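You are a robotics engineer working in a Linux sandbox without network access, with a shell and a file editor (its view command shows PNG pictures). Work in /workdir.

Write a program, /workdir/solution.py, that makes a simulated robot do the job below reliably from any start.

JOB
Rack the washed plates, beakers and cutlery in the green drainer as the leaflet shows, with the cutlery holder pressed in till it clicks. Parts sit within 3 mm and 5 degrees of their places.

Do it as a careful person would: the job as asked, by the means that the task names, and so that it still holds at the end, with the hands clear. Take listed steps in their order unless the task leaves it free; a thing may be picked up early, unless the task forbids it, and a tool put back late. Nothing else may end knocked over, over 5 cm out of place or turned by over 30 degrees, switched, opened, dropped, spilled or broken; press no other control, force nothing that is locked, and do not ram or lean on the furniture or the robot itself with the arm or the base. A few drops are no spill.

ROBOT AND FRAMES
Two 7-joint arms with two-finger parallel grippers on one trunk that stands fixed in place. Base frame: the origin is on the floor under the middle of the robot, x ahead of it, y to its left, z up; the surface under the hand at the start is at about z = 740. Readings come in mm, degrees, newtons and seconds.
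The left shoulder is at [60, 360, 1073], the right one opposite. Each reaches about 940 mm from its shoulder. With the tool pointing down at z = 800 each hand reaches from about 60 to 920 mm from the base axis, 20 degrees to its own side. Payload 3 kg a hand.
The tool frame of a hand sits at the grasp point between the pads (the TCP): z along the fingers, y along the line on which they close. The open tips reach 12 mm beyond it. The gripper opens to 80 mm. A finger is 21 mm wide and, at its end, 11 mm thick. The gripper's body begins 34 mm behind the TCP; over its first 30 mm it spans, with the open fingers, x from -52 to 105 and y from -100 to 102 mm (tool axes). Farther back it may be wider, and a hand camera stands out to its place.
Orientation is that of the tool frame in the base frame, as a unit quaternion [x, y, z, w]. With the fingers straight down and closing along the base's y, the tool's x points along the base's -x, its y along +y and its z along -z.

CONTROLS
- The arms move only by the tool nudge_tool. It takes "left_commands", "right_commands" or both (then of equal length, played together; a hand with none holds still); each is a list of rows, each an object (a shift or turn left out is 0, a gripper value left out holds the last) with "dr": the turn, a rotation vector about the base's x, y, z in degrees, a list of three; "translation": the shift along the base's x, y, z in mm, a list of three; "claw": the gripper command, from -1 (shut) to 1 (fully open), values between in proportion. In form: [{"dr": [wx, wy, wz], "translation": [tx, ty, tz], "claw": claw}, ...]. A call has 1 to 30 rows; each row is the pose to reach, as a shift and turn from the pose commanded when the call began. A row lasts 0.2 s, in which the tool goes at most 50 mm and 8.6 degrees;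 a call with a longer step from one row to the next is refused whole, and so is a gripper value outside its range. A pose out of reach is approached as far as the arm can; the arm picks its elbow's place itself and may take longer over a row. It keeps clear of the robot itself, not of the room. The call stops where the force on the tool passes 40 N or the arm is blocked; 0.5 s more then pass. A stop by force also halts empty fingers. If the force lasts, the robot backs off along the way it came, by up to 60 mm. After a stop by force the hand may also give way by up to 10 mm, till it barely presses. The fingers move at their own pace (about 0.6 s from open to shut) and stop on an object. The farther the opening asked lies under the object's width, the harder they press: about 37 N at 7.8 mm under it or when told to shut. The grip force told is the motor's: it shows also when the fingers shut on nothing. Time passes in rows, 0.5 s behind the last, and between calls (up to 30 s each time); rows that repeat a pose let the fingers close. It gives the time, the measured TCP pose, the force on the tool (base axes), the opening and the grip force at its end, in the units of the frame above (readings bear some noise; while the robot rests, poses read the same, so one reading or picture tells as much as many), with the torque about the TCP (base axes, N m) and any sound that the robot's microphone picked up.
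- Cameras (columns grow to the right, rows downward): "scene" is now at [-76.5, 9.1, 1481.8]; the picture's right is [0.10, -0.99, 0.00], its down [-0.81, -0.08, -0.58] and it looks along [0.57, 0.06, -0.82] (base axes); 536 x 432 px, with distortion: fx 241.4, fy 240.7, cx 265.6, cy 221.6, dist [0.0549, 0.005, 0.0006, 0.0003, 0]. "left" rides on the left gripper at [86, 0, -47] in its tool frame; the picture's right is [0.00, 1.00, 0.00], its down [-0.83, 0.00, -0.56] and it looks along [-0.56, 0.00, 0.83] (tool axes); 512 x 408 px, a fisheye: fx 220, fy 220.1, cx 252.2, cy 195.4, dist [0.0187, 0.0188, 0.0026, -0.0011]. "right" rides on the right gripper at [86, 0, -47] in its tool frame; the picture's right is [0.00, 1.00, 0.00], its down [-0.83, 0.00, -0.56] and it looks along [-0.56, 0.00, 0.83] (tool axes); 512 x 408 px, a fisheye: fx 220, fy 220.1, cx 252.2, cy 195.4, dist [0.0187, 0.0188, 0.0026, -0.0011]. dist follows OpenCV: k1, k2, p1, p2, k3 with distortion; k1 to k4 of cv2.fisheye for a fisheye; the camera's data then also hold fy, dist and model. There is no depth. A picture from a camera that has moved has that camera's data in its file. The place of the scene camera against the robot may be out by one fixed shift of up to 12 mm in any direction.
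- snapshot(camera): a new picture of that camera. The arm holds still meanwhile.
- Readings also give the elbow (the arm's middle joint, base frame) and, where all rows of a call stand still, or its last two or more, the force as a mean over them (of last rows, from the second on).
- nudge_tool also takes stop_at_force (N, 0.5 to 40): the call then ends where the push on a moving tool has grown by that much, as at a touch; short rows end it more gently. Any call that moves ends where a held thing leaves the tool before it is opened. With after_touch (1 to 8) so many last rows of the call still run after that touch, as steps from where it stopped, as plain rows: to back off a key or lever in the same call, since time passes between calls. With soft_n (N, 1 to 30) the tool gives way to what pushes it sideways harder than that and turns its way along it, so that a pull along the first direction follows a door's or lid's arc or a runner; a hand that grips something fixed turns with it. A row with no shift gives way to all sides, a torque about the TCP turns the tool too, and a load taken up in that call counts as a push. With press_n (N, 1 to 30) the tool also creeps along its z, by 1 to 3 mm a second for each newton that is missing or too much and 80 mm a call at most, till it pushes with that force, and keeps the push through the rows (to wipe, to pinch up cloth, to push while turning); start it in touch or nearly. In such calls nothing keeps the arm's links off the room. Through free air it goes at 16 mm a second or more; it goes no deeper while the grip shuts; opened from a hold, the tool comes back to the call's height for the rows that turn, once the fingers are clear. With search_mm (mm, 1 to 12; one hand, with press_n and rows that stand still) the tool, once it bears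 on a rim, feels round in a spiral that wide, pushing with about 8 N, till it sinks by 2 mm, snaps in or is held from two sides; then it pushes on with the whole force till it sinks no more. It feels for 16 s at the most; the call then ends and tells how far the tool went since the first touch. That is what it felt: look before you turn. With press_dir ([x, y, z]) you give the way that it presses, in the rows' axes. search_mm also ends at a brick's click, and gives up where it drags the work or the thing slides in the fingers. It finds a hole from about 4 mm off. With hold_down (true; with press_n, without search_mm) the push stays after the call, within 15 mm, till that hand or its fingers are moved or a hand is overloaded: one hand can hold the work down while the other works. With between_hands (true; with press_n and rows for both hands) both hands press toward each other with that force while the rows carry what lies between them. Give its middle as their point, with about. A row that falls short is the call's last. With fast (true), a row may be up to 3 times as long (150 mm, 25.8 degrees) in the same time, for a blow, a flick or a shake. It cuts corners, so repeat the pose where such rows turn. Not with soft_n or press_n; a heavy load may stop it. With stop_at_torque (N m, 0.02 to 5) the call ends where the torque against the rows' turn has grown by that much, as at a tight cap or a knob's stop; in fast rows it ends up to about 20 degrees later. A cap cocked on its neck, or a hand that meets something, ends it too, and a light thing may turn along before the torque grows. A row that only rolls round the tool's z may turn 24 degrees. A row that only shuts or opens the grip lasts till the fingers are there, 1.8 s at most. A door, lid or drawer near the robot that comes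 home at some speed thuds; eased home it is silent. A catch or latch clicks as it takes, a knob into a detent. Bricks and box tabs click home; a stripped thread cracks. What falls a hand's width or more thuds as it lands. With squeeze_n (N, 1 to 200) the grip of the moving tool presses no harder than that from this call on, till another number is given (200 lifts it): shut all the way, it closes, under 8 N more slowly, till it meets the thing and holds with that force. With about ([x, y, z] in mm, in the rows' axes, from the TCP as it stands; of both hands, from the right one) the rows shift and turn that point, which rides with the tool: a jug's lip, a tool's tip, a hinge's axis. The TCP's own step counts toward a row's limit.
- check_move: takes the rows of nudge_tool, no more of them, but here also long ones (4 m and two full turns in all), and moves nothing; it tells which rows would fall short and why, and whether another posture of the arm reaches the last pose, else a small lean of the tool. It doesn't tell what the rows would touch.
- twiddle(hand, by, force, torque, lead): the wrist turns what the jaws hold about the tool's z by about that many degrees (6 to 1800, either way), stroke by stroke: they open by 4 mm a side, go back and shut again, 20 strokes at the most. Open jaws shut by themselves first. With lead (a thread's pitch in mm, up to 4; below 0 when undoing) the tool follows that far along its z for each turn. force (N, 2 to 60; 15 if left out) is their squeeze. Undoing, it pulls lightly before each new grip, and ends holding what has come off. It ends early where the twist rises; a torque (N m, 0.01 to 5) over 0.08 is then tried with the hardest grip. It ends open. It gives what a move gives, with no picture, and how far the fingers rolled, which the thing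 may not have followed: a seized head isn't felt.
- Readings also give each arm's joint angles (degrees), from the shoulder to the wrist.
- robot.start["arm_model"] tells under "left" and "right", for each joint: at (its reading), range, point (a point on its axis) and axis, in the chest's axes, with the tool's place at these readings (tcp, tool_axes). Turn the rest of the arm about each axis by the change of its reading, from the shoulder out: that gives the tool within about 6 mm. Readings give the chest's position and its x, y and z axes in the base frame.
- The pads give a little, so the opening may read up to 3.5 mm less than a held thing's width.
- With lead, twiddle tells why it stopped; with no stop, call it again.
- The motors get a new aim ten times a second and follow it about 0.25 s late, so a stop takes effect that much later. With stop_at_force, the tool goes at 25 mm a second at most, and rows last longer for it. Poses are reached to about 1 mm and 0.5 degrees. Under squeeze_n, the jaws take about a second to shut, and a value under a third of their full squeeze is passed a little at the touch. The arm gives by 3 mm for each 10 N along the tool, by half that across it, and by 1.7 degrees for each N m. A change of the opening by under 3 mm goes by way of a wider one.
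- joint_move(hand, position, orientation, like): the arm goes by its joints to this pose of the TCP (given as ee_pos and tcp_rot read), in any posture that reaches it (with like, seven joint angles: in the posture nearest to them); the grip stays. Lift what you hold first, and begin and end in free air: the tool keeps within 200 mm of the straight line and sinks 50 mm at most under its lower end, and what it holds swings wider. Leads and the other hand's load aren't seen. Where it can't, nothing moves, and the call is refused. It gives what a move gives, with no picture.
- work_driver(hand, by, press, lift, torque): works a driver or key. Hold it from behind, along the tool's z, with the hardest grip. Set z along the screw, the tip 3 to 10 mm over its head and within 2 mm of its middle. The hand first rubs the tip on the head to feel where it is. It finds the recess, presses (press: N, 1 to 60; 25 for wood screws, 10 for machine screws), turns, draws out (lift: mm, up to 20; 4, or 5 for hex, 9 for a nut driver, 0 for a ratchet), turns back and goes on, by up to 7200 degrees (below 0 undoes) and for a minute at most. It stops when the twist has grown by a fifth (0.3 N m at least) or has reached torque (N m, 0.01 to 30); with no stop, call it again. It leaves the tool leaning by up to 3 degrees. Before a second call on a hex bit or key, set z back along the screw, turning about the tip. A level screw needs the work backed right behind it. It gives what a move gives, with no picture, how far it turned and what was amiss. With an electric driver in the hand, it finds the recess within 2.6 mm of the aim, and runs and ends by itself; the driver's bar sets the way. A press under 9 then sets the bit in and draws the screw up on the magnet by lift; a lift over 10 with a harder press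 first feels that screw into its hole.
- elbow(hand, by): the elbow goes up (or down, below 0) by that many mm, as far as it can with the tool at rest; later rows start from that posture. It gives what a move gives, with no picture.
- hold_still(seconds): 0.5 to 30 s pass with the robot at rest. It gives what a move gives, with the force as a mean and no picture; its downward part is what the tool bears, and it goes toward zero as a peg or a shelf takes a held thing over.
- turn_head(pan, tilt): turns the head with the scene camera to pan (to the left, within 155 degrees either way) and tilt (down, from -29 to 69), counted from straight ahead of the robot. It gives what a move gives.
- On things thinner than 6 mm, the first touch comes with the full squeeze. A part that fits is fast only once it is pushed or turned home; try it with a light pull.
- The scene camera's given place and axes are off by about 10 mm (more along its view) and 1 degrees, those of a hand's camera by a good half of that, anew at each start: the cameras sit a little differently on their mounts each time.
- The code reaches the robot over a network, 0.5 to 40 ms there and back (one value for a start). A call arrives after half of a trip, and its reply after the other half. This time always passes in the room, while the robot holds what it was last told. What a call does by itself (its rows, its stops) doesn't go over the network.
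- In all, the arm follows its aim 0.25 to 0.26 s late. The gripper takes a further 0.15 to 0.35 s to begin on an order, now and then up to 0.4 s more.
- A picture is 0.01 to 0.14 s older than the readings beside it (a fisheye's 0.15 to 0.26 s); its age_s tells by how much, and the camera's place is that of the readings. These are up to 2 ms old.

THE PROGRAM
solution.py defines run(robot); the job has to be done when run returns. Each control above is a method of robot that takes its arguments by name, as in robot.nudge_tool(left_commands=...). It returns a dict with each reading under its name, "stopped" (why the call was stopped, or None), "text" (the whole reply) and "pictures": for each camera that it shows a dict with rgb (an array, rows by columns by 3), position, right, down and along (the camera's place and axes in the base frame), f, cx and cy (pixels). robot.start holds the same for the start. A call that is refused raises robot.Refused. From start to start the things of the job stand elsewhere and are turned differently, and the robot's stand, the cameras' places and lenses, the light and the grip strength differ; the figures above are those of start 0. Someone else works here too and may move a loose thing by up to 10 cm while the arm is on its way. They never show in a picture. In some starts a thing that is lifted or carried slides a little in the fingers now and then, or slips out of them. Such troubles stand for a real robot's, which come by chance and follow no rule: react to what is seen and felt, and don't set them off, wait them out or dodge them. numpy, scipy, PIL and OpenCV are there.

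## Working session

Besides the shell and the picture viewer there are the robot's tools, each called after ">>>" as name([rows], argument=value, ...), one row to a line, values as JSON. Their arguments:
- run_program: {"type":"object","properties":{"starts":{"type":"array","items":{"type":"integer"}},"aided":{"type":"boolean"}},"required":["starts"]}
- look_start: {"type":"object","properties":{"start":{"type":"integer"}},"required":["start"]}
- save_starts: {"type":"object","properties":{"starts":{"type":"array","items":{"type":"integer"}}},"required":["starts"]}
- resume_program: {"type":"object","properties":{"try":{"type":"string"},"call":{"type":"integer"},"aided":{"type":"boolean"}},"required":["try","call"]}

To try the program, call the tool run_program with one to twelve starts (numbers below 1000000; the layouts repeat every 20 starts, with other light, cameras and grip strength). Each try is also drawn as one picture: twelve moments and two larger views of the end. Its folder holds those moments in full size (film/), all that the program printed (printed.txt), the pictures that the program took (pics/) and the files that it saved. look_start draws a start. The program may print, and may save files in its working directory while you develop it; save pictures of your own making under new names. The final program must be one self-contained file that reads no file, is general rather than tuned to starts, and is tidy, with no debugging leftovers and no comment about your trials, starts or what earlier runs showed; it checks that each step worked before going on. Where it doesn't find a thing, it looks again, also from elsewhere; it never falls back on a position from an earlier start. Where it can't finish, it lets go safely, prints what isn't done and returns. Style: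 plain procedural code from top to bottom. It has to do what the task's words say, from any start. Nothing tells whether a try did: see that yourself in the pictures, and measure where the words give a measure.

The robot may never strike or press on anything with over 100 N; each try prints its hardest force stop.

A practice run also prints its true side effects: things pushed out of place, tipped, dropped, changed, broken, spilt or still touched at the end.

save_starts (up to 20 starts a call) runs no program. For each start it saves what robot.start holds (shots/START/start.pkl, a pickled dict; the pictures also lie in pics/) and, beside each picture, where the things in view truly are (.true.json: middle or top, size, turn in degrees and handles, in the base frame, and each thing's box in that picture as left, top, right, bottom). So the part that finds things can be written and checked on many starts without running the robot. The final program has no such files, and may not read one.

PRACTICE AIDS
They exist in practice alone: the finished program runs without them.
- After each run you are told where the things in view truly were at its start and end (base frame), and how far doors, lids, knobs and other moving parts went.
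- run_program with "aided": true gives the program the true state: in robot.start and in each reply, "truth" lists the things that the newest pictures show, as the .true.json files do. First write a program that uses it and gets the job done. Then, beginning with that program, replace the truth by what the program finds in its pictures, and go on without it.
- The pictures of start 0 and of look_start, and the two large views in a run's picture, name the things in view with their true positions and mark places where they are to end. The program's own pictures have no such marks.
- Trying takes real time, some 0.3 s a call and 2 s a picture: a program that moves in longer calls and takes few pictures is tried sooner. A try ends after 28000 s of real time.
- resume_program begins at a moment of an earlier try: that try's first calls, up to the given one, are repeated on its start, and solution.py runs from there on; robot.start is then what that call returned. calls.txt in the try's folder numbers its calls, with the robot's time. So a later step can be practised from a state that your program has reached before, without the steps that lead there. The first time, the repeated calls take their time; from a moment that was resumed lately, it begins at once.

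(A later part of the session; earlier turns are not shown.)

```bash
cd /workdir && cat src/i_plan.py src/j_skills.py
```

```text
# ---------------------------------------------------------------- choosing a grasp and a place

# A plate that is pinched by its wall hangs in the tool frame like this.
HANGING_PLATE = frame([0, -15, 60.5], np.array([0, -0.934, -0.358]), X)


def grasp(cost, tool, opening, width, release, squeeze=200, hanging=None):
    """A way to hold a part: the tool in the part's frame, and the part in the tool's afterward."""
    return {"cost": cost, "tool": tool, "opening": opening, "width": width, "release": release,
            "squeeze": squeeze, "pivots": hanging is not None,
            "pose": inv(tool) if hanging is None else hanging}


def plate_grasps(T):
    """A flat plate is pinched across its wall and swings upright; a steep one as it stands."""
    for spin in range(0, 360, 15):
        for flip, cost in ((np.eye(4), 0), (HALF_TURN, 15)):
            if T[2, 2] > 0.6:
                for lean, radius, height, width in ((10, 60.5, 5.3, 27), (0, 59, 3.5, 30)):
                    tool = turn(Z, spin) @ shift(0, radius, height) @ turn(X, -lean) @ DOWN @ flip
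                    yield grasp(cost + 25 * (lean == 0), tool, 44, width, 20, 200, flip @ HANGING_PLATE)
            elif T[2, 2] > -0.8:
                yield grasp(cost, turn(Z, spin) @ inv(HANGING_PLATE) @ flip, 17, 5, 17)


def beaker_grasps(T):
    """Over the closed end; or else across the side, the tool at an angle to the axis."""
    for spin in range(0, 360, 15):
        yield grasp(0, turn(Z, spin) @ shift(0, 0, 33) @ DOWN, 70, 47, 52)
        for slant in (30, 45, 60, 75, 90, 110, 130, 150):
            for height in (24, 12, 0, -14, -28):
                for side in (1, -1):
                    tool = turn(Z, spin) @ shift(0, 0, height) @ turn(Y, side * slant) @ DOWN
                    yield grasp(40 + abs(slant - 55) / 3 + abs(height - 14) / 2, tool, 74,
                                52 - height / 7, 68)


def holder_grasps(T):
    """Round the middle cup. On its side: with a finger in each end cup, or by its base."""
    for spin, flip in product((0, 180), (np.eye(4), HALF_TURN)):
        if T[2, 2] > 0.7:
            yield grasp(0, turn(Z, spin) @ shift(0, 0, 29) @ DOWN @ flip, 56, 31, 42)
        for slant in (41, 45, 50):
            tool = turn(Z, spin + 90) @ shift(0, 0, 30) @ turn(Y, slant) @ DOWN
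            yield grasp(slant, tool @ shift(10.5, 0, -12) @ flip, 76, 65, 76)
        for x in (-22.25, 22.25):
            tool = turn(Z, spin) @ frame([x, 19.5, -34.75], -Y, X) @ flip
            yield grasp(60, tool, 24, 5.5, 20)


def cutlery_grasps(kind, T):
    """At the neck, leaning toward the bowl, to stand it up; or square to it, to shift it."""
    length, bowl = CUTLERY[kind][:2]
    up = np.sign(T[2, 1]) * Y
    for slant, cost in ((28, 0), (24, 8), (32, 10), (20, 16), (0, 40)):
        toward = -np.cos(np.radians(slant)) * up - np.sin(np.radians(slant)) * Z
        for along in (length - bowl - 11, 60)[:1 + (slant == 0)]:
            for side in (Z, -Z)[:1 + (slant == 0)]:
                tool = frame(along * Z - Y, toward, side)
                gap = height_over_ground(T @ tool, hand_boxes(20)[:2])
                for opening in (20, 13):
                    yield grasp(cost + 5 * (along == 60) + 20 - opening,
                                shift(max(1.5 - gap, 0) * up) @ tool, opening, 7, 18, 15)


def grasps_of(kind, T):
    if kind in CUTLERY:
        return cutlery_grasps(kind, T)
    return {"plate": plate_grasps, "beaker": beaker_grasps, "holder": holder_grasps}[kind](T)


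def backed(tool, distance):
    return tool @ shift(0, 0, -distance)


def hover_pose(hand, tool):
    return keep_out(hand, backed(tool, 60))


def lift_poses(way, T, tool):
    """Straight up; for a flat plate, in an arc over its far edge."""
    inward = unit((T[:3, 3] - tool[:3, 3]) * [1, 1, 0])
    arc = ((0, 10), (5, 35), (20, 70), (42, 100), (62, 125), (66, 150))
    return [shift(side * inward + up * Z) @ tool
            for side, up in (arc if way["pivots"] else ((0, 15), (0, 70)))]


def heights_over(kind, racks):
    """How high over its place a part is brought, and from where on it is lowered slowly."""
    heights = {"plate": (165, 78), "beaker": (95, 66), "holder": (40, 20)}
    return heights.get(kind, (90, 76)) if racks else (40, 15)


def can_take(hand, way, name, T, margin):
    tool, points = T @ way["tool"], obstacles(name)
    own = apply(T, SHAPES[PARTS[name][0]])
    return (all(is_free(hand, pose, way["opening"], points, margin)
                for pose in (tool, keep_out(hand, backed(tool, 30)), hover_pose(hand, tool)))
            and clearance(tool, hand_boxes(way["opening"])[6:], own) > 3)


def rack_places(name, hold):
    """The part's place in the drainer, in each turn that the leaflet leaves free, best first."""
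    kind, _, place = PARTS[name]
    place = STATE["drainer"] @ place
    if kind in CUTLERY:
        return [shift(0, 0, drop) @ place for drop in range(0, 12, 3)]
    if kind == "holder" and hold["pose"][2, 2] > -0.9:
        return []
    poses = [place @ turn(Z, spin) for spin in range(0, 360, 180 if kind == "holder" else 5)]
    if kind == "holder":
        return poses
    askew = [abs((T @ inv(hold["pose"]))[1, 0 if kind == "plate" else 1]) for T in poses]
    if kind == "plate":
        return [min((T for T in poses if (T @ inv(hold["pose"]))[2, 2] < 0),
                    key=lambda T: abs((T @ inv(hold["pose"]))[2, 0]))]
    return [poses[i] for i in np.argsort(askew)[:18]]


def free_spots(name, radius):
    """Level places on the board or table with nothing within the radius, nearest the part first."""
    D, points = STATE["drainer"], obstacles(name)[::2, :2]
    spots = apply(D, sheet([-130, -500, 0], [270, -500, 0], [-130, 520, 0], 25))
    spots[:, 2] = ground(spots)
    spots = spots[np.argsort(np.linalg.norm((spots - STATE["last seen"][name])[:, :2], axis=1))]
    return list(islice((spot for spot in spots if np.ptp(ground(spot + ring(radius, 0, 12))) < 1
                        and np.linalg.norm(points - spot[:2], axis=1).min() > radius + 12), 60))


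def resting(kind, T, spot):
    """The pose T moved so that the part stands on the ground at the spot."""
    T = shift(spot - middle_of(kind, T)) @ T
    return shift(0, 0, sinkage(kind, T)[0]) @ T


def upright_places(hand, name, hold):
    """Where a beaker or the holder can be stood up for a better grasp."""
    kind = PARTS[name][0]
    lowest = apply(inv(hold["pose"]), box_points(hand_boxes(80)))[:, 2].min()
    if kind != "plate" and lowest > SHAPES[kind][:, 2].min() - BOARD_THICKNESS + 3:
        for spot in free_spots(name, 36 if kind == "beaker" else 66):
            poses = [resting(kind, turn(Z, yaw), spot) for yaw in range(0, 360, 30)]
            yield from sorted(poses, key=lambda T: -comfort(hand, T @ inv(hold["pose"])))[:4]


def cutlery_places(name, hold):
    """Where a piece of cutlery can be laid on the board, with its handle toward +y."""
    kind, D = PARTS[name][0], STATE["drainer"]
    others = np.vstack([apply(pose, SHAPES[k]) for other, (k, pose) in STATE["things"].items()
                        if other not in (name, "drainer")])
    for y, x in product((-345, 270), (-15, 15, -45, 45, 75, 105, 135)):
        T = lying_pose(kind, apply(D, [x, y, 0]), bearing(-D[:3, 1]), hold["pose"][2, 1] > 0)
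        if clearance(T, [(shift(0, 0, 95), (26, 30, 100))], others) > 6:
            yield T


def lying_places(name, hold):
    """Where a beaker or the holder can be laid down with its top toward an arm."""
    kind = PARTS[name][0]
    T = inv(frame(np.zeros(3), -inv(hold["pose"])[:3, 2] * [1, 1, 0], Z))
    if kind in ("beaker", "holder"):
        radius, taper = (52, 4) if kind == "beaker" else (76, 0)
        for spot, yaw in product(free_spots(name, radius)[::2], (0, 40, -40, 80, -80)):
            toward = bearing(shoulder(nearer_hand(spot)) - spot)
            yield resting(kind, turn(Z, toward + yaw) @ turn(Y, taper) @ T, spot)


def can_place(hand, name, hold, place):
    tool, points = place @ inv(hold["pose"]), obstacles(name)
    return (is_free(hand, tool, hold["release"], points, 1.5)
            and all(is_free(hand, keep_out(hand, pose), hold["release"], points, 1.5)
                    for pose in (backed(tool, 30), shift(0, 0, 70) @ backed(tool, 30),
                                 shift(0, 0, 70) @ tool)))


def ways_to_take(name, T, tiers=(True, False)):
    """The hands and grasps that can take the part at that pose; the plain and roomy ones first."""
    kind = PARTS[name][0]
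    ways = [way for way in grasps_of(kind, T)
            if (T @ way["tool"])[2, 2] < (-0.2 if kind in CUTLERY else -0.55)
            and abs((T @ way["tool"])[2, 1]) < 0.5]
    yaws = {hand: to_key(hand, tool_pose(hand))[5] for hand in SIDE}
    for plain in tiers:
        options = []
        for hand, way in product(SIDE, ways):
            tool = T @ way["tool"]
            if (way["cost"] < 40) == plain and (ease := comfort(hand, tool)) > 0:
                ease = min(ease, comfort(hand, lift_poses(way, T, tool)[-1]))
                options.append((way["cost"] + max(50 - ease, 0)
                                + abs(to_key(hand, tool)[5] - yaws[hand]) / 15
                                + 60 * abs(tool[2, 1]) * (kind == "beaker")
                                + 30 * (hand != nearer_hand(T[:3, 3])), hand, way))
        options.sort(key=lambda option: option[0])
        for margin in (8, 2.5):
            yield from islice((option[1:] for option in options
                               if can_take(*option[1:], name, T, margin)), 40)


def choose_place(hand, name, hold, stage):
    """A place to which that hand can bring the part, or None.

    Stage 0 is its place in the drainer. From a place of stage 1 it can be racked with a new
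    grasp, and from one of stage 2 it can be brought to stage 1.
    """
    if stage == 0:
        return next((T for T in rack_places(name, hold) if can_place(hand, name, hold, T)), None)
    if stage == 2:
        places = lying_places(name, hold)
    elif PARTS[name][0] in CUTLERY:
        places = cutlery_places(name, hold)
    else:
        places = upright_places(hand, name, hold)
    places = (T for T in places if comfort(hand, T @ inv(hold["pose"])) > 35
              and can_place(hand, name, hold, T))
    for T in islice(places, 30):
        onward = islice(ways_to_take(name, T, [stage == 1]), 10)
        if any(choose_place(taker, name, way, stage - 1) is not None for taker, way in onward):
            return T
    return None


def rehearse(hand, name, way, place, racks):
    """Whether the arm can go through all of taking the part and bringing it to the place."""
    kind, T = STATE["things"][name]
    tool, end = T @ way["tool"], place @ inv(way["pose"])
    lifted = [keep_out(hand, pose) for pose in lift_poses(way, T, tool)]
    above = keep_out(hand, shift(0, 0, heights_over(kind, racks)[0]) @ end)
    going = route(hand, tool_pose(hand), hover_pose(hand, tool))
    carrying = route(hand, lifted[-1], above, way | {"name": name})
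    return can_follow(hand, going[2::3] + [tool] + lifted[1::2] + carrying[2::3] + [end])


def choose_grasp(name):
    """The hand and grasp that bring the part to its place, or else a step nearer to it."""
    kind, T = STATE["things"][name]
    if kind in ("plate", "beaker") and abs(T[2, 2]) < 0.9:
        T = frame(T[:3, 3], T[:3, 2], Z)
        remember(name, T)
    for stage, ways in enumerate(tee(ways_to_take(name, T), 3)):
        plans = ((hand, way, place) for hand, way in ways
                 if (place := choose_place(hand, name, way, stage)) is not None)
        for hand, way, place in islice(plans, 20):
            if rehearse(hand, name, way, place, stage == 0):
                return hand, way
    raise RuntimeError("there is no way to take it")

# ---------------------------------------------------------------- taking and placing

def approach(name):
    """Brings a hand over the part and looks again from there. Gives the hand and the grasp."""
    kind, view = PARTS[name][0], find(name)
    for _ in range(3):
        hand, way = choose_grasp(name)
        T = STATE["things"][name][1]
        travel(hand, hover_pose(hand, T @ way["tool"]), way["opening"])
        seen, share = refit(name, T, [view, snap(hand)])
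        if share < 0.35 or np.linalg.norm(middle_of(kind, seen) - middle_of(kind, T)) > 12:
            break
        remember(name, seen)
        if np.linalg.norm(difference(T, seen)[3:]) < 8:
            return hand, way
    raise RuntimeError("it is no longer where it was")


def take(name):
    """Finds the part, grips it and lifts it. Gives the hand."""
    hand, way = approach(name)
    T = STATE["things"][name][1]
    tool = T @ way["tool"]
    if follow(hand, [backed(tool, 30)], stop_at_force=5):
        raise RuntimeError("the hand met something")
    settle(hand, backed(tool, 30))
    follow(hand, [backed(tool, -3.5 * way["pivots"])], step=6, stop_at_force=3)
    if apply(inv(tool), tool_pose(hand)[:3, 3])[2] < -4:
        raise RuntimeError("the hand met something")
    if way["pivots"]:
        follow(hand, [backed(tool_pose(hand), 0.7)])
    tool = tool_pose(hand)
    width = set_opening(hand, 0, squeeze_n=way["squeeze"])
    if abs(width - way["width"]) > 3 + way["width"] / 6:
        raise RuntimeError(f"the fingers closed to {width:.0f} mm")
    del STATE["things"][name]
    pose = way["pose"] if way["pivots"] else inv(tool) @ T
    lifted = lift_poses(way, T, tool)
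    lifted[1:] = [keep_out(hand, pose) for pose in lifted[1:]]
    STATE["held"][hand] = way | {"name": name, "pose": pose, "as taken": pose,
                                 "way up": [tool] + lifted}
    if way["pivots"]:
        swing_up(hand, tool, lifted)
    else:
        follow(hand, lifted, step=15)
    check_grip(hand)
    return hand


def swing_up(hand, tool, arc):
    """Lifts a plate along the arc, so that it turns upright in the fingers."""
    follow(hand, arc[:2], step=9)
    if reading(hand, "grip_width") > 27:
        follow(hand, [tool], step=9)
        STATE["held"][hand] = None
        raise RuntimeError("it does not turn in the fingers")
    follow(hand, arc[2:], step=12)


def measure_in_hand(hand):
    """Notes how a plate, a beaker or the holder really lies in the fingers."""
    hold, tool, view = STATE["held"][hand], tool_pose(hand), snap(hand)
    T, share = refit(hold["name"], tool @ hold["as taken"], [view], held=True)
    if share < 0.7:
        T, share = max((T, share), refit(hold["name"], T, [view], held=True), key=lambda f: f[1])
    if share < 0.35:
        raise RuntimeError("it cannot be made out in the fingers")
    hold["pose"] = inv(tool) @ T


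def check_bowl(hand):
    """Makes sure that a piece of cutlery, whose handle is hidden, still lies as it was taken."""
    hold = STATE["held"][hand]
    name, T = hold["name"], tool_pose(hand) @ hold["pose"]
    seen, share = refit(name, T, [snap(hand)], held=True)
    aside = np.linalg.norm(apply(inv(T), bowl_of(PARTS[name][0], seen))[:2])
    leeway = 1 + STATE["tries"][name] / 5
    if share * leeway < 0.35 or aside > 1.9 * leeway:
        raise RuntimeError("it has slid in the fingers")


def destination(hand):
    """Where the held part goes next, and whether that is its place in the drainer."""
    hold = STATE["held"][hand]
    for stage in range(3):
        place = choose_place(hand, hold["name"], hold, stage)
        if place is not None:
            return place, stage == 0
    raise RuntimeError("there is no way to put it down")


def press_home(hand):
    """Presses the holder into its socket till it clicks."""
    reply = call("nudge_tool", **{hand + "_commands": [{}] * 5}, press_n=25, search_mm=3)
    if "snap" not in reply["text"] and "click" not in reply["text"]:
        raise RuntimeError("it did not click")


def draw_back(hand):
    """Draws open fingers a little way back along their own direction, and then up."""
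    clear = backed(tool_pose(hand), 30)
    follow(hand, [clear, keep_out(hand, shift(0, 0, 35) @ clear)], step=15, rest=2)


def let_go(hand):
    hold, tool = STATE["held"][hand], tool_pose(hand)
    set_opening(hand, max(hold["release"], reading(hand, "grip_width") + 5))
    STATE["held"][hand] = None
    remember(hold["name"], tool @ hold["pose"])
    draw_back(hand)


def bring_over(hand):
    """Carries the held part over its destination. Gives the tool's pose for letting go."""
    hold = STATE["held"][hand]
    kind = PARTS[hold["name"]][0]
    place, racks = destination(hand)
    for _ in range(3):
        rise = shift(0, 0, heights_over(kind, racks)[0])
        above = keep_out(hand, rise @ place @ inv(hold["pose"]))
        travel(hand, above)
        check_grip(hand)
        if kind not in CUTLERY:
            measure_in_hand(hand)
            place, racks = destination(hand)
        elif racks:
            check_bowl(hand)
        tool = place @ inv(hold["pose"])
        if np.linalg.norm(difference(above, keep_out(hand, rise @ tool))) < 50:
            return tool, racks
    raise RuntimeError("it keeps shifting in the fingers")


def put(hand):
    """Lowers the held part into its destination and lets go. Tells whether that is the drainer."""
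    kind = PARTS[STATE["held"][hand]["name"]][0]
    tool, racks = bring_over(hand)
    aside = STATE["drainer"][:3, 1] * 4 * (kind == "plate")
    above, entry = (shift(aside + height * Z) @ tool for height in heights_over(kind, racks))
    follow(hand, [keep_out(hand, above), entry], step=15)
    settle(hand, entry)
    way = [shift(aside + 52 * Z) @ tool, shift(38 * Z) @ tool] if kind == "plate" else []
    if not follow(hand, way + [shift(0, 0, 6) @ tool], step=5, stop_at_force=3):
        follow(hand, [shift(0, 0, -14) @ tool], step=2, stop_at_force=2.5)
    check_grip(hand)
    if tool_pose(hand)[2, 3] - tool[2, 3] > 12:
        raise RuntimeError("it does not go down")
    if racks and kind in CUTLERY:
        check_bowl(hand)
    if racks and kind == "holder":
        press_home(hand)
    let_go(hand)
    return racks


def put_back(hand):
    """Sets the held part down by touch, back along the way it was lifted."""
    way = STATE["held"][hand]["way up"][::-1]
    travel(hand, way[0])
    follow(hand, way[1:] + [shift(0, 0, -1) @ way[-1]], step=4, stop_at_force=4)
    let_go(hand)
```

```bash
cd /workdir && cat src/k_job.py src/h_find.py
```

```text
# ---------------------------------------------------------------- checking

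def misfit(name, T):
    """How far a part is from its place, in mm and degrees; a single view tells height badly."""
    kind, _, place = PARTS[name]
    step = difference(STATE["drainer"] @ place, T)
    askew = angle(T[:3, 2], (STATE["drainer"] @ place)[:3, 2])
    return np.linalg.norm(step[:3] * [1, 1, 0.5]), max(askew, abs(step[5]) * (kind == "holder"))


def shows_in_place(name, view):
    """Whether the view bears out that the part sits in its place."""
    kind, _, place = PARTS[name]
    place = STATE["drainer"] @ place
    if kind in CUTLERY:
        T, score = fit_standing(kind, place, view)
        sits = score > 0.27 and misfit(name, T)[1] < 8
    else:
        eye, d, outward = outline(view, name, place[:3, 3], 10)
        T, share = fit_shape(kind, place, [(eye, d, outward)], True, (3, 2, 1, 1, 0.7, 0.7))
        off, askew = misfit(name, T)
        sits = (share > 0.4 and off < 3 and askew < 5
                and np.mean(silhouette_gaps(kind, T, eye, d)[0] > 2.5) < 0.12)
    if sits:
        remember(name, T)
    return sits


def sits_right(hand, name, views):
    """Whether the part is in its place, by the views at hand or by new ones, which it adds."""
    kind, _, place = PARTS[name]
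    place = STATE["drainer"] @ place
    if kind in CUTLERY:
        target, sides = bowl_of(kind, place), [(-90, 65, 150), (-50, 65, 150), (-130, 65, 150)]
    else:
        headings = (-40, 0, -90) if kind == "plate" else (60, 0, -40)
        target, sides = place[:3, 3], [(heading, 72, 230) for heading in headings]
    if any(shows_in_place(name, view) for view in views):
        return True
    for side in sides:
        views.append(look(hand, target, *side))
        if shows_in_place(name, views[-1]):
            return True
    return False


def review():
    """Looks at all that has been racked once more; what has been disturbed is to be done again."""
    views = []
    for name in reversed(PARTS):
        hand = "left" if PARTS[name][0] == "plate" else "right"
        if name in STATE["racked"] and not sits_right(hand, name, views):
            print(f"{name}: it is no longer in its place")
            STATE["racked"].discard(name)


# ---------------------------------------------------------------- the job

STEPS = [[name for name in PARTS if PARTS[name][0] in kinds]
         for kinds in (["plate"], ["beaker"], ["holder"], CUTLERY)]
TRIES = 9


def recover():
    """Draws the hands away from whatever they touch, after a step has gone wrong."""
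    for hand in SIDE:
        tool = tool_pose(hand)
        try:
            if STATE["held"][hand]:
                rise = np.clip(STATE["drainer"][2, 3] + 300 - tool[2, 3], 0, 80)
                follow(hand, [keep_out(hand, shift(0, 0, rise) @ tool)], step=15)
            elif tool[2, 3] < STATE["drainer"][2, 3] + 220:
                set_opening(hand, max(reading(hand, "grip_width") + 6, 18))
                draw_back(hand)
        except RuntimeError as trouble:
            print(f"{hand} hand: {trouble}")
        if hand in STATE["tangled"]:
            untangle(hand)


def attempt(label, action, *arguments):
    """Runs an action and gives its result; after trouble it frees the hands and gives None."""
    try:
        return action(*arguments)
    except RuntimeError as trouble:
        print(f"{label}: {trouble}")
        STATE["trouble"] = str(trouble)
        recover()
        return None


def empty_hands():
    """Puts back whatever a hand still holds."""
    for hand in SIDE:
        for _ in range(2):
            if STATE["held"][hand]:
                attempt(f"{hand} hand", put_back, hand)


def rack(name):
    """Takes a part and puts it down, in the drainer if it can. Tells whether it sits there."""
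    for hand in sorted(STATE["tangled"]):
        untangle(hand)
    hand = take(name)
    for _ in range(1 if PARTS[name][0] in CUTLERY else 3):
        racked = attempt(name, put, hand)
        if not STATE["held"][hand]:
            return racked and sits_right(hand, name, [])
    return False


def swap_with_twin(name):
    """Lets two loose parts that look alike change names, so that the other is tried next."""
    known = STATE["things"]
    for other in PARTS:
        if (other != name and PARTS[other][:2] == PARTS[name][:2] and other not in STATE["racked"]
                and name in known and other in known):
            mine, theirs = known[name][1], known[other][1]
            remember(name, theirs)
            remember(other, mine)


def do_step(names):
    """Racks the parts of one step. Plates go in from the back; of others, any that can be had."""
    tries = STATE["tries"]
    while todo := [name for name in names if name not in STATE["racked"] and tries[name] < TRIES]:
        name = todo[0] if PARTS[todo[0]][0] == "plate" else min(todo, key=lambda n: tries[n] // 3)
        STATE["trouble"] = ""
        if any(STATE["held"].values()):
            return
        if attempt(name, rack, name):
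            STATE["racked"].add(name)
        empty_hands()
        if "no way" in STATE["trouble"]:
            swap_with_twin(name)
        tries[name] += 3 if "not found" in STATE["trouble"] else 1


def survey():
    """Finds the drainer, the leaflet, the cutlery and, roughly, the other parts."""
    scene, views = find_drainer()
    find_leaflet(views)
    for name, (_, colour, _) in PARTS.items():
        if colour:
            seen = [place for place in sightings(scene, name) if all(
                np.linalg.norm(place - other) > 30 for other in STATE["last seen"].values())]
            if seen:
                STATE["last seen"][name] = seen[0]
    rests = apply(STATE["drainer"], [-60, -290, 0])
    note_cutlery(look("right", rests, 20, 85, 210), rests)
    return True


def do_job():
    """Goes through the leaflet's steps; after each, all that is racked is looked over."""
    for count in range(1, len(STEPS) + 1):
        if count == len(STEPS) and "cutlery holder" not in STATE["racked"]:
            return
        for _ in range(3):
            for names in STEPS[:count]:
                do_step(names)
            racked = set(STATE["racked"])
            attempt("review", review)
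            if STATE["racked"] == racked:
                break


def run(robot):
    STATE.update(robot=robot, readings=dict(robot.start), drainer=shift(450, 0, 750), things={},
                 gains={}, racked=set(), tangled=set(), held=dict.fromkeys(SIDE),
                 mounts=dict.fromkeys(SIDE, CAMERA_MOUNT), tries=dict.fromkeys(PARTS, 0))
    STATE["last seen"] = {}
    if attempt("survey", survey) or attempt("survey", survey):
        do_job()
    empty_hands()
    for hand in SIDE:
        attempt(f"{hand} hand", park, hand)
    missing = [name for name in PARTS if name not in STATE["racked"]]
    print("Not done: " + ", ".join(missing) if missing else "Everything is racked.")

# ---------------------------------------------------------------- finding a part

def middle_of(kind, T):
    return apply(T, CUTLERY[kind][0] / 2 * Z) if kind in CUTLERY else T[:3, 3]


def remember(name, T):
    STATE["things"][name] = (PARTS[name][0], T)
    STATE["last seen"][name] = middle_of(PARTS[name][0], T)


def refit(name, T, views, held=False):
    """Fits a part to the views, from a pose close by; gives its pose and the worst view's share."""
    kind = PARTS[name][0]
    if kind in CUTLERY and held:
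        return fit_cutlery(kind, T, views, views[0]["tool"], SWINGING, (12, 8, 5, 3))
    if kind in CUTLERY:
        return fit_lying(kind, T, views)
    seen, share = fit_shape(kind, T, [outline(view, name, T[:3, 3], 20) for view in views], not held)
    return seen if kind == "holder" else frame(seen[:3, 3], seen[:3, 2], T[:3, 0]), share


def recognise(name, view, near):
    """A coloured part's pose if the view shows it close to a place, else None."""
    for place in sorted(sightings(view, name), key=lambda p: np.linalg.norm(p - near))[:2]:
        if np.linalg.norm(place - near) < 220:
            T, share = fit_part(name, view, place)
            if share > 0.5 and abs(sinkage(PARTS[name][0], T)[0] + 40) < 50:
                return T
    return None


def note_cutlery(view, near):
    """Brings the poses of the cutlery that lies round a place up to date."""
    pieces = [piece[1:] for piece in spot_cutlery(view, near) if piece[0] > 0.33]
    for kind in CUTLERY:
        names = [name for name in PARTS if PARTS[name][0] == kind and name not in STATE["racked"]]
        poses = [T for k, T in pieces if k == kind][:len(names)]
        poses.sort(key=lambda T: np.linalg.norm(middle_of(kind, T) - near))
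        for name in names:
            STATE["things"].pop(name, None)
        for name, T in zip(names, poses):
            remember(name, T)


def note_neighbours(view, near, without=None):
    """Brings the poses of the loose coloured parts round a place up to date."""
    for name, (kind, colour, _) in PARTS.items():
        if not colour or name == without or name in STATE["racked"]:
            continue
        if name in STATE["things"]:
            old = STATE["things"][name][1]
            if np.linalg.norm(old[:2, 3] - near[:2]) > 330:
                continue
            T, share = refit(name, old, [view])
            if share > 0.5 and np.linalg.norm(T[:3, 3] - old[:3, 3]) < 8:
                continue
        T = recognise(name, view, near)
        if T is not None:
            remember(name, T)


def nearer_hand(place):
    return "left" if apply(inv(STATE["drainer"]), place)[1] > 10 else "right"


def places_to_look(name):
    """Where the part was seen last, where the head sees it, and then all over the table."""
    if name in STATE["last seen"]:
        yield STATE["last seen"][name]
    if PARTS[name][1]:
        for hand in SIDE:
            park(hand)
        yield from sightings(snap("scene"), name)[:2]
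    sweep = [(-60, -290), (0, -60), (110, -290), (0, -470), (210, -430), (220, -130), (0, 130),
             (0, 330), (0, 520), (200, 420)]
    for x, y in sweep[::-1] if PARTS[name][0] == "plate" else sweep:
        yield apply(STATE["drainer"], [x, y, 20])


def find(name):
    """Looks at the part from close by and notes it and its neighbours. Gives the view."""
    kind = PARTS[name][0]
    STATE["things"].pop(name, None)
    for place in places_to_look(name):
        hand = nearer_hand(place)
        for _ in range(3):
            heading = bearing(place - shoulder(hand)) + (0, 50, -50)[STATE["tries"][name] % 3]
            view = look(hand, place, heading, *((85, 210) if kind in CUTLERY else (75, 230)))
            if kind in CUTLERY:
                note_cutlery(view, place)
            elif (T := recognise(name, view, place)) is not None:
                remember(name, T)
            if name not in STATE["things"]:
                break
            if np.linalg.norm((STATE["last seen"][name] - place)[:2]) < 90:
                note_neighbours(view, STATE["last seen"][name], name)
                return view
            place = STATE["last seen"][name]
            del STATE["things"][name]
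    raise RuntimeError("it was not found")
```

```bash
cd /workdir && cat src/d_camera.py src/f_parts.py; cat dev/hook.py
```

```text
# ---------------------------------------------------------------- cameras

# Hue (lowest, highest) and least saturation, with the board taken as grey.
COLOURS = {"orange": (5, 36, 0.4), "yellow": (38, 62, 0.4), "lime": (54, 95, 0.3),
           "green": (125, 163, 0.4), "teal": (165, 187, 0.33), "blue": (190, 222, 0.42),
           "purple": (252, 300, 0.3), "pink": (315, 368, 0.1)}


def snap(camera):
    """A new picture, with the tool's pose and the opening for a hand's camera."""
    view = dict(call("snapshot", camera=camera)["pictures"][camera], camera=camera)
    if camera in SIDE:
        view.update(tool=tool_pose(camera), opening=float(reading(camera, "grip_width")))
    return view


def camera_pose(view):
    if view["camera"] in SIDE:
        return view["tool"] @ STATE["mounts"][view["camera"]]
    return frame(view["position"], np.array(view["along"]), view["right"])


def lens(view, slope):
    """How much the lens stretches at that angle (fisheye) or tangent off its axis."""
    k, s = view["dist"], slope ** 2
    if view["model"] == "fisheye":
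        return 1 + s * (k[0] + s * (k[1] + s * (k[2] + s * k[3])))
    return 1 + s * (k[0] + s * k[1])


def project(view, points, camera=None):
    q = apply(inv(camera_pose(view) if camera is None else camera), points)
    off = np.hypot(q[..., 0], q[..., 1]) + 1e-9
    slope = np.arctan2(off, q[..., 2])
    if view["model"] != "fisheye":
        slope = np.tan(np.minimum(slope, 1.5))
    scale = slope * lens(view, slope) / off
    return q[..., :2] * scale[..., None] * [view["f"], view["fy"]] + [view["cx"], view["cy"]]


def rays(view, pixels):
    q = (np.asarray(pixels, float) - [view["cx"], view["cy"]]) / [view["f"], view["fy"]]
    slope = off = np.linalg.norm(q, axis=-1, keepdims=True) + 1e-9
    for _ in range(8):
        slope = off / lens(view, slope)
    if view["model"] != "fisheye":
        slope = np.arctan(slope)
    local = np.concatenate([q / off * np.sin(slope), np.cos(slope)], axis=-1)
    return local @ camera_pose(view)[:3, :3].T


def on_level(view, pixels, height):
    """Where the rays through the pixels meet a level plane."""
    eye, d = camera_pose(view)[:3, 3], rays(view, pixels)
    return eye + d * (height - eye[2]) / np.minimum(d[..., 2:], -1e-3)


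def sample(image, pixels):
    if image.ndim == 3:
        return np.stack([sample(image[..., i], pixels) for i in range(3)], axis=-1)
    return map_coordinates(image, [pixels[..., 1], pixels[..., 0]], order=1, output=float)


def cover(view, shapes):
    """The pixels that the convex shapes cover."""
    mask = np.zeros(view["rgb"].shape[:2], np.uint8)
    for points in shapes:
        pixels = np.clip(project(view, points), -2000, 2000).astype(np.int32)
        cv2.fillConvexPoly(mask, cv2.convexHull(pixels), 1)
    return cv2.dilate(mask, np.ones((5, 5), np.uint8)) > 0


def in_sight(view, pixels):
    """Which pixels show the scene, and not the lens's rim or the camera's own hand."""
    free = np.all((pixels > 3) & (pixels < np.array(view["rgb"].shape[1::-1]) - 4), axis=-1)
    if view["camera"] in SIDE:
        free &= np.linalg.norm(pixels - [view["cx"], view["cy"]], axis=-1) < 240
        eye, d = camera_pose(view)[:3, 3], rays(view, pixels)
        for box, half in hand_boxes(view["opening"])[:7]:
            into = inv(view["tool"] @ box)
            walls = np.array([-1, 1])[:, None, None] * np.add(half, 2.5) - apply(into, eye)
            hits = walls / (d @ into[:3, :3].T + 1e-12)
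            free &= hits.min(0).max(-1) > hits.max(0).min(-1)
    return free


def hsv(view):
    if "hsv" not in view:
        balanced = view["rgb"] * STATE["gains"].get(view["camera"], np.ones(3)) / 255
        smooth = cv2.GaussianBlur(balanced.astype(np.float32), (0, 0), 0.7)
        view["hsv"] = cv2.cvtColor(smooth, cv2.COLOR_RGB2HSV)
    return view["hsv"]


def colour_mask(view, colour):
    hue, saturation, value = hsv(view).transpose(2, 0, 1)
    low, high, least = COLOURS[colour]
    mask = ((hue - low) % 360 < high - low) & (saturation > least) & (value > 0.035)
    return cv2.morphologyEx(mask.astype(np.uint8), cv2.MORPH_OPEN, np.ones((3, 3), np.uint8)) > 0


def balance_white(view):
    """Sets the camera's colour gains so that the board round the drainer is grey."""
    board = sheet([-165, -400, 0], [165, -400, 0], [-165, 500, 0])
    board = board[np.any(np.abs(board[:, :2]) > [145, 200], axis=1)]
    pixels = project(view, apply(STATE["drainer"], board))
    pixels = pixels[in_sight(view, pixels)].astype(int)
    colours = view["rgb"][pixels[:, 1], pixels[:, 0]].astype(float)
    colours = colours[(colours.max(1) < 245) & (colours.min(1) > 0.7 * colours.max(1))]
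    if len(colours) > 20:
        grey = np.median(colours / colours.mean(1, keepdims=True), axis=0)
        STATE["gains"][view["camera"]] = grey.mean() / grey
        view.pop("hsv", None)


def top_view(view, image, middle, size, scale):
    """The image laid out on the level plane through middle; rows run along x, columns along y."""
    steps = (np.arange(int(size / scale)) + 0.5) * scale - size / 2
    points = middle + steps[:, None, None] * X + steps[None, :, None] * Y
    return sample(image, project(view, points)), points


def viewpoint(hand, target, heading, dip, distance):
    """The tool pose whose camera looks at the target, toward a heading and dip below level."""
    T = turn(Z, heading) @ turn(Y, dip - 55.8) @ DOWN
    return shift(target - apply(T @ STATE["mounts"][hand], distance * Z)) @ T


def look(hand, target, heading, dip=65, distance=230):
    """A picture of the target from the nearest viewpoint that is free and in reach."""
    points = obstacles()
    changes = sorted(((a, b, c) for a in range(-180, 180, 20) for b in (0, -15, 15, -30)
                      for c in (0, 50, 100)), key=lambda v: abs(v[0]) + 2 * abs(v[1]) + v[2])
    for a, b, c in changes:
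        T = viewpoint(hand, target, heading + a, dip + b, distance + c)
        if comfort(hand, T) > 15 and is_free(hand, T, 80, points, 25):
            travel(hand, T)
            return snap(hand)
    raise RuntimeError(f"the {hand} camera cannot be brought to the place")


def find_edges(view, image, pixels, across, reach, strength):
    """Searches from each pixel along its normal for the strongest edge within reach.

    strength turns the image's profiles into scores. Gives the pixels found and their scores,
    which are zero where there is no edge in sight.
    """
    offsets = np.arange(-reach - 3, reach + 3.1, 0.25)
    probes = pixels[:, None] + across[:, None] * offsets[:, None]
    along = across[:, None, ::-1] * [1, -1]
    scores = strength(sum(sample(image, probes + k * along) for k in (-1, 0, 1)) / 3)[:, 12:-12]
    best = np.clip(scores.argmax(1), 1, scores.shape[1] - 2)
    a, b, c = (scores[np.arange(len(pixels)), best + k] for k in (-1, 0, 1))
    peak = offsets[best + 12] + np.clip((a - c) / (a - 2 * b + c - 1e-9), -1, 1) / 8
    found = pixels + across * peak[:, None]
    return found, b * (b >= np.maximum(a, c)) * in_sight(view, found)


def project_edges(view, points, tangents):
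    """The pixels of points on model edges, and the edges' normals in the picture."""
    pixels = project(view, points)
    return pixels, unit(project(view, points + tangents) - pixels)[..., ::-1] * [-1, 1]


def step_down(profiles):
    return -4 * gaussian_filter1d(profiles, 3, axis=1, order=1)


def ridge(profiles):
    return -16 * gaussian_filter1d(profiles, 6, axis=1, order=2)


def colour_step(profiles):
    """The change from the colour at each profile's start toward that at its end."""
    way = unit(profiles[:, -12:-4].mean(1) - profiles[:, 4:12].mean(1))
    return -step_down((profiles * way[:, None]).sum(2))


def match_maps(image, grid, points, weights, yaws, doubled=False):
    """For each yaw, how well a pattern of weighted points fits at each place of a top view.

    With doubled, image and weights are complex and stand for edges, by twice their angle.
    """
    scale, spectrum, maps = grid[1, 0, 0] - grid[0, 0, 0], fft2(image), []
    for yaw in yaws:
        pattern = np.zeros(image.shape, complex)
        cells = np.round(apply(turn(Z, yaw), points)[:, :2] / scale).astype(int)
        np.add.at(pattern, tuple(cells.T), weights * np.exp(2j * np.radians(yaw) * doubled))
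        maps.append(ifft2(spectrum * fft2(pattern).conj()).real)
    return np.array(maps)

# ---------------------------------------------------------------- seeing coloured parts

def twins(name):
    """The poses of the other known parts that look like this one."""
    return [T for other, (_, T) in STATE["things"].items()
            if other != name and PARTS.get(other, ())[:2] == PARTS[name][:2]]


def patches(view, name):
    """The contours of the patches that have the part's colour, its known twin left out."""
    kind, colour, _ = PARTS[name]
    mask = cv2.morphologyEx(np.uint8(colour_mask(view, colour)), cv2.MORPH_CLOSE,
                            np.ones((3, 3), np.uint8))
    mask[cover(view, [apply(T, piece) for T in twins(name) for piece in HULLS[kind]])] = 0
    contours = cv2.findContours(mask, cv2.RETR_EXTERNAL, cv2.CHAIN_APPROX_NONE)[0]
    return [contour[:, 0] for contour in contours if len(contour) > 16]


def sightings(view, name):
    """Places on the table where a patch of the part's colour is big enough; biggest first."""
    found = []
    for contour in patches(view, name):
        flat = on_level(view, contour, STATE["drainer"][2, 3] + 25)
        moments = cv2.moments(flat[:, :2].astype(np.float32))
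        if 1000 < moments["m00"] < 50000:
            place = np.r_[moments["m10"], moments["m01"], 0] / moments["m00"] + flat[0, 2] * Z
            local = apply(inv(STATE["drainer"]), place)
            if -300 < local[0] < 450 and -680 < local[1] < 750:
                found.append((moments["m00"], place))
    return [place for _, place in sorted(found, key=lambda item: -item[0])]


def outline(view, name, middle, slack):
    """The eye, and rays and outward normals along the edge of the part's colour near a place."""
    eye = camera_pose(view)[:3, 3]
    radius = np.linalg.norm(SHAPES[PARTS[name][0]], axis=1).max() + slack
    points, normals = [np.zeros((0, 2))], [np.zeros((0, 2))]
    close = [c for c in patches(view, name)
             if np.linalg.norm(np.cross(rays(view, c), middle - eye), axis=1).min() < radius]
    for contour in close:
        if cv2.contourArea(contour) > 0.12 * max(map(cv2.contourArea, close)):
            along = gaussian_filter1d(contour.astype(float), 2.5, axis=0, order=1, mode="wrap")
            points.append(contour)
            normals.append(unit(along)[:, ::-1] * [-1, 1])
    points, normals = np.vstack(points), np.vstack(normals)
    keep = np.flatnonzero(np.linalg.norm(np.cross(rays(view, points), middle - eye), axis=1) < radius)
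    keep = keep[::len(keep) // 200 + 1]
    pixels, scores = find_edges(view, view["rgb"], points[keep] + 0.5 * normals[keep],
                                normals[keep], 2, colour_step)
    for other, (kind, T) in STATE["things"].items():
        if other != name and other in PARTS and kind not in CUTLERY and len(pixels):
            scores *= np.abs(silhouette_gaps(kind, T, eye, rays(view, pixels))[0] - 1) > 3
    pixels, normals = pixels[scores > 2], normals[keep][scores > 2]
    d = rays(view, pixels)
    edge = np.cross(d, rays(view, pixels + normals[:, ::-1] * [1, -1]))
    outward = unit(edge * np.sign((edge * (rays(view, pixels + normals) - d)).sum(1))[:, None])
    return eye, d, outward


def silhouette_gaps(kind, T, eye, d):
    """How far each ray passes outside the part, with the normal and the point it passes."""
    sight = frame(eye, T[:3, 3] - eye, [0.36, 0.48, 0.8])
    seen = d @ sight[:3, :3]
    seen = seen[:, :2] / np.maximum(seen[:, 2:], 0.05)
    options = []
    for piece in HULLS[kind]:
        points = apply(inv(sight) @ T, piece)
        flat = points[:, :2] / np.maximum(points[:, 2:], 5)
        ends = cv2.convexHull(flat.astype(np.float32), returnPoints=False)[:, 0]
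        ends = np.column_stack([ends, np.roll(ends, -1)])
        start, run = flat[ends[:, 0]], flat[ends[:, 1]] - flat[ends[:, 0]]
        out = unit(run)[:, ::-1] * [1, -1]
        k = (seen @ out.T - (start * out).sum(1)).argmax(1)
        share = np.clip(((seen - start[k]) * run[k]).sum(1) / ((run[k] ** 2).sum(1) + 1e-12), 0, 1)
        contact = points[ends[k, 0]] + (points[ends[k, 1]] - points[ends[k, 0]]) * share[:, None]
        normal = unit(np.column_stack([out[k], -(start[k] * out[k]).sum(1)])) @ sight[:3, :3].T
        gap = (normal * d).sum(1) * np.linalg.norm(contact, axis=1)
        options.append(np.column_stack([gap, normal, apply(sight, contact)]))
    options = np.array(options)
    best = options[options[..., 0].argmin(0), np.arange(len(d))]
    return best[:, 0], best[:, 1:4], best[:, 4:]


def improve(T, gaps, normals, points, weights, stiffness, anchor):
    """The pose after the small move that best closes gaps along the normals at points of it.

    A spring of that stiffness draws it toward the anchor.
    """
    J = np.column_stack([normals, np.cross(points - T[:3, 3], normals) * np.pi / 180])
    return moved(T, np.linalg.solve(J.T @ (J * weights[:, None]) + stiffness * np.eye(6),
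                                    J.T @ (gaps * weights) + stiffness * difference(T, anchor)))


def sinkage(kind, T):
    """How far the part's lowest point lies under the board or table, and that point."""
    points = apply(T, SHAPES[kind])
    depths = ground(points) - points[:, 2]
    return depths.max(), points[depths.argmax()]


def fit_shape(kind, T, outlines, resting, scales=(12, 8, 5, 3, 2, 1, 1, 0.7, 0.7)):
    """Moves the part till its silhouettes lie on the outlines.

    Gives its pose and the share that fits of the outline that fits worst.
    """
    if min(len(d) for _, d, _ in outlines) < 15:
        return T, 0
    start, outward = T, np.vstack([normals for _, _, normals in outlines])
    for scale in scales:
        terms = [silhouette_gaps(kind, T, eye, d) for eye, d, _ in outlines]
        gaps, normals, points = map(np.concatenate, zip(*terms))
        weights = ((normals * outward).sum(1) > 0.6) / (1 + (gaps / scale) ** 2) ** 1.5
        if resting:
            depth, lowest = sinkage(kind, T)
            gaps, normals, points = np.r_[gaps, depth], np.r_[normals, [Z]], np.r_[points, [lowest]]
            weights = np.r_[weights, 8 / (1 + (depth / (3 * scale)) ** 2)]
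        T = improve(T, gaps, normals, points, weights, *((0.05, T) if resting else (0.2, start)))
    return T, min(np.mean(np.exp(-0.5 * (silhouette_gaps(kind, T, eye, d)[0] / 1.2) ** 2))
                  for eye, d, _ in outlines)


def guesses(kind, place):
    """The ways in which a part may rest at a place."""
    tilts = {"plate": {0: 360, 180: 360, 35: 90, 80: 60}, "holder": {0: 30, 90: 30},
             "beaker": {0: 360, 180: 360, 50: 60, 94: 45}}[kind]
    poses = [shift(place) @ turn(Z, yaw) @ turn(X, tilt) for tilt, spacing in tilts.items()
             for yaw in range(0, 180 if (kind, tilt) == ("holder", 0) else 360, spacing)]
    return [shift(0, 0, sinkage(kind, T)[0]) @ T for T in poses]


def unlikeliness(kind, T):
    """A handicap for poses that hover, sink in or stand higher than they need to."""
    height = T[2, 3] - ground(T[:3, 3])
    return np.clip(abs(sinkage(kind, T)[0]) - 3, 0, 20) / 100 + min(height, 30) / 300


def fit_part(name, view, place):
    """The best pose of a coloured part near a place, and how well the view bears it out."""
    kind, _, own_place = PARTS[name]
    eye, d, outward = outline(view, name, place, 25)
    fits = [fit_shape(kind, T, [(eye, d[::3], outward[::3])], True)
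            for T in guesses(kind, place) + [STATE["drainer"] @ own_place]]
    T = min(fits, key=lambda fit: unlikeliness(kind, fit[0]) - fit[1])[0]
    return fit_shape(kind, T, [outline(view, name, T[:3, 3], 8)], True)


# ---- dev hook
import pickle, sys, time as _time
VIEWS = []; TRUTH = {}; LOG = []
_call, _snap, _run, _rack, _mih, _cg, _letgo, _survey = call, snap, run, rack, measure_in_hand, choose_grasp, let_go, survey
_print = print; _out = None
def print(*a):
    global _out
    _out = _out or open('dev.txt', 'w'); _print(*a, file=_out, flush=True)
np.set_printoptions(precision=1, suppress=True, linewidth=170)
TN={'plate':'small plate','beaker':'beaker','holder':'cutlery holder','spoon':'rice spoon','ladle':'small ladle'}
def truth_of(kind, p):
    t=[t for t in TRUTH.get('now') or [] if t['name']==TN[kind]]
    return min(t,key=lambda t:np.linalg.norm(t['centre']-p)) if t else None
def call(control, **a):
    r = _call(control, **a)
    if r.get('truth') is not None: TRUTH['now'] = r['truth']
    if control=='check_move':
        if 'every row is in reach' not in r['text']: print('   ?? check', len(LOG)+1, r['text'][:150].replace('\n',' '))
    known=('stops so far','clock','left_','right_','chest','head','left joints allow','right joints allow','taken')
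    for l in r['text'].split('\n'):
        if l.strip() and not l.startswith(known) and 'as much as was asked' not in l and control not in ('elbow','check_move'): print('   >>', len(LOG)+1, control, l.replace('stopped in ','').split('(the readings')[0].split('; the commanded')[0][:110])
    f = sys._getframe(1); names=[]
    while f and f.f_code.co_name != 'run': names.append(f.f_code.co_name); f = f.f_back
    R = STATE['readings']
    LOG.append(dict(control=control, where='<'.join(names), tag=TRUTH.get('tag'), held={h: v and dict(v) for h, v in STATE['held'].items()}, truth=TRUTH.get('now'), rd={k: v for k, v in R.items() if k not in ('pictures', 'truth', 'arm_model')}))
    return r
def snap(camera):
    v = _snap(camera)
    f = sys._getframe(1); tag = f.f_code.co_name + '<' + f.f_back.f_code.co_name
    VIEWS.append(dict(v, tag=TRUTH.get('tag', '') + ' ' + tag, call=len(LOG), truth=TRUTH.get('now'), mounts=dict(STATE['mounts']), drainer=STATE['drainer'], gains=dict(STATE['gains']), things=dict(STATE['things']), held={h: v and dict(v) for h, v in STATE['held'].items()}, clock=STATE['readings']['clock'], state=pickle.dumps({k: v for k, v in STATE.items() if k not in ('robot', 'readings')})))
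    return v
def survey():
    _survey(); D = STATE['drainer']
    print('drainer', D[:3, 3], round(bearing(D[:3, 0]), 2), [difference(CAMERA_MOUNT, STATE['mounts'][h])[:3] for h in SIDE], 'leaflet', STATE['things']['leaflet'][1][:2, 3]); return True
def rack(name):
    TRUTH['tag'] = name; print(f"== {name} call {len(LOG)} t {STATE['readings']['clock']:.0f}")
    pickle.dump(dict({k: v for k, v in STATE.items() if k != 'robot'}, readings={k: v for k, v in STATE['readings'].items() if k not in ('pictures', 'truth', 'arm_model')}), open(f'state_{len(LOG)}.pkl', 'wb'))
    return _rack(name)
def choose_grasp(name):
    t0 = _time.time(); hand, way = _cg(name); kind, T = STATE['things'][name]; tool = T @ way['tool']
    print(f"   grasp {hand} at {middle_of(kind, T)} tilt {angle(T[:3, 2], Z):.0f}/{bearing(T[:3, 2]):.0f} tool {to_key(hand, tool)[3:]} cost {way['cost']:.0f} comfort {comfort(hand, tool):.0f} {_time.time() - t0:.1f}s")
    return hand, way
def measure_in_hand(hand):
    hold = STATE['held'][hand]; old = hold['pose']; kind = PARTS[hold['name']][0]; _mih(hand); T = tool_pose(hand) @ hold['pose']; t = truth_of(kind, middle_of(kind, T))
    print(f"   hand: shift {hold['pose'][:3, 3] - old[:3, 3]} turn {angle(old[:3, 2], hold['pose'][:3, 2]):.1f} w {reading(hand, 'grip_width')}", t and f"err {middle_of(kind, T) - t['centre']} tilt {angle(T[:3, 2], Z):.1f}/{t['tilt']}" or '')
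def run(robot):
    t0 = _time.time()
    try:
        _run(robot)
        if TRUTH.get('now') is not None:
            TRUTH['tag'] = 'end'; snap('scene'); pickle.dump(TRUTH['now'], open('end.pkl', 'wb'))
    finally:
        pickle.dump(VIEWS, open('views.pkl', 'wb')); pickle.dump(LOG, open('log.pkl', 'wb')); _print('real', round(_time.time() - t0), 'racked', len(STATE['racked']))
_sip = shows_in_place
def shows_in_place(name, view):
    ok = _sip(name, view)
    if not ok: print('   -- not shown in place:', name, len(VIEWS) - 1)
    return ok
_review = review
def review():
    TRUTH['tag'] = 'review'; _review()
_refit = refit
def refit(name, T, views, held=False):
    P, s = _refit(name, T, views, held); kind = PARTS[name][0]
    if held and kind in CUTLERY:
        t = truth_of(kind, middle_of(kind, T)); print(f"   bowl {s:.2f} {apply(inv(T), bowl_of(kind, P))[:2]} tilt {angle(T[:3, 2], Z):.1f}/{t and t['tilt']}")
    return P, s
```

```bash
cd /workdir && ls runs | tail -12; python dev/mv.py beaker 025; cat dev/mv.py dev/j.py dev/fin.py dev/sum.py
```

```text
024_start113
024_start117
024_start118
024_start119
025_start100
025_start111
025_start118
025_start119
025_start122
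025_start126
025_start128
025_start130
100 249 orange beaker set_opening<let_go<put [  0. -50.  61.] 0 > [  2. -50.  61.] 0
111 204 purple beaker set_opening<let_go<put [ 74. -48.  61.] 0 > [ 76. -48.  61.] 0
119 426 purple beaker set_opening<let_go<put [-73. -49.  61.] 0 > [-75. -49.  61.] 0
119 426 purple beaker set_opening<let_go<put [ 74. -50.  61.] 0 > [ 76. -49.  61.] 0
122 150 yellow beaker set_opening<let_go<put [ 73. -50.  62.] 2 > [ 73. -49.  61.] 0
122 170 purple beaker set_opening<let_go<put [ 73. -49.  61.] 0 > [ 76. -49.  61.] 0
122 347 near spoon follow<draw_back<let_go [-73. -51.  61.] 0 > [-73. -49.  61.] 0
130 362 purple beaker set_opening<let_go<put [ 73. -48.  61.] 0 > [ 76. -48.  61.] 0
130 384 orange beaker set_opening<let_go<put [  0. -51.  61.] 0 > [  3. -51.  61.] 0
"""when racked things moved"""
import sys,glob,pickle,numpy as np
for d in sorted(sum((glob.glob(f'/workdir/runs/{a}*') for a in sys.argv[2:]),[])):
    L=pickle.load(open(d+'/log.pkl','rb')); D=np.array([t for l in L for t in l['truth'] or [] if t['name']=='dish drainer'][-1]['centre']); D[2]=750
    for i in range(1,len(L)):
        if not L[i-1]['truth']: continue
        for t in L[i]['truth']:
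            if sys.argv[1] not in t['name']: continue
            p=t['centre']-D
            if abs(p[0])>120 or abs(p[1])>190 or p[2]>110: continue
            o=min([o for o in L[i-1]['truth'] if o['name']==t['name']],key=lambda o:np.linalg.norm(o['centre']-D-p)); q=o['centre']-D
            mine=L[i]['tag'] and sys.argv[1] in L[i]['tag'] and any(L[i]['held'].values()) and abs(p[2]-q[2])>1.5
            if not mine and (np.abs(p-q).max()>1.5 or abs(o['tilt']-t['tilt'])>1.5): print(d[-3:],i+1,L[i]['tag'],'<'.join(L[i]['where'].split('<')[1:4]),q,o['tilt'],'>',p,t['tilt'])
exec(open('/workdir/dev/off.py').read())
L=pickle.load(open(glob.glob(f'/workdir/runs/{sys.argv[1]}*/log.pkl')[0],'rb')); h=sys.argv[2]
np.set_printoptions(precision=0,suppress=True,linewidth=200)
for i in eval('np.r_['+sys.argv[3]+']'):
    l=L[i-1]; STATE['readings']=l['rd']; T=tool_pose(h); w,b,r=posture(h,T)
    print(i,l['control'][:5],'<'.join(l['where'].split('<')[1:4])[-26:],T[:3,3],to_key(h,T)[3:],'q',reading(h,'joint angles'),f'span {np.linalg.norm(w):.0f} bend {b:.0f} roll {r:.0f} c {comfort(h,T):.0f}')
    if len(sys.argv)>4 and 'out of reach' in l['rd']['text']: print([x for x in l['rd']['text'].split('\n') if 'out of reach' in x])
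"""true final places relative to the drainer, from the log"""
import sys,glob,pickle,numpy as np
for d in sorted(sum((glob.glob(f'/workdir/runs/{a}*') for a in sys.argv[1:]),[])):
    try: L=pickle.load(open(d+'/log.pkl','rb'))
    except Exception as e: continue
    D=[t for l in L for t in l['truth'] or [] if t['name']=='dish drainer']
    if not D: continue
    D=np.array(D[-1]['centre']); E=L[-1]['truth']; g=lambda n,k:sorted([t for t in E if t['name']==n],key=k)
    rel=lambda t:np.array(t['centre'])-[D[0],D[1],750]
    print(d[-7:],'B',' '.join('(%d,%d,%d)t%d'%(*(rel(t)-[x,-50,61]),t['tilt']) for t,x in zip(g('beaker',lambda t:-t['centre'][0]),(73,0,-73))),
      'P',' '.join('(%d,%d)t%d'%(*(rel(t)-[0,136.2-34.4*i,95]).round()[:2],t['tilt']) for i,t in enumerate(g('small plate',lambda t:-t['centre'][1]))),
      'H',' '.join('(%d,%d,%d)t%d'%(*(rel(t)-[0,-132,57]),t['tilt']) for t in g('cutlery holder',lambda t:0)),
      'C',' '.join('(%d,%d)t%d'%(*rel(t)[:2],t['tilt']) for t in g('rice spoon',lambda t:-t['centre'][0])+g('small ladle',lambda t:0)))
import sys,glob,pickle,re,os,numpy as np
from collections import Counter
for d in sorted(sum((glob.glob(f'/workdir/runs/{a}*') for a in sys.argv[1:]),[])):
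    if not os.path.exists(d+'/dev.txt'): print(d,'no dev.txt'); continue
    tr=Counter(re.sub(r'\(.*','',l.strip())[:70] for l in open(d+'/dev.txt') if not l.startswith((' ','==','drainer')))
    out=''
    if os.path.exists(d+'/end.pkl'):
        E=pickle.load(open(d+'/end.pkl','rb')); D=[t for t in E if t['name']=='dish drainer']
        if D:
            D=np.array(D[0]['centre'])
            out=' '.join(f"{t['name'].split()[-1][0]}({t['centre'][0]-D[0]:.0f},{t['centre'][1]-D[1]:.0f})t{t['tilt']}y{t['yaw']:.0f}" for t in E if t['name'] in ('rice spoon','small ladle') and t['centre'][2]>800)
            out+=' P'+','.join(str(t['tilt']) for t in E if t['name']=='small plate')
    print(d.split('/')[-1],out,'|','; '.join(f"{k}{' x%d'%n if n>1 else ''}" for k,n in tr.items()))
```

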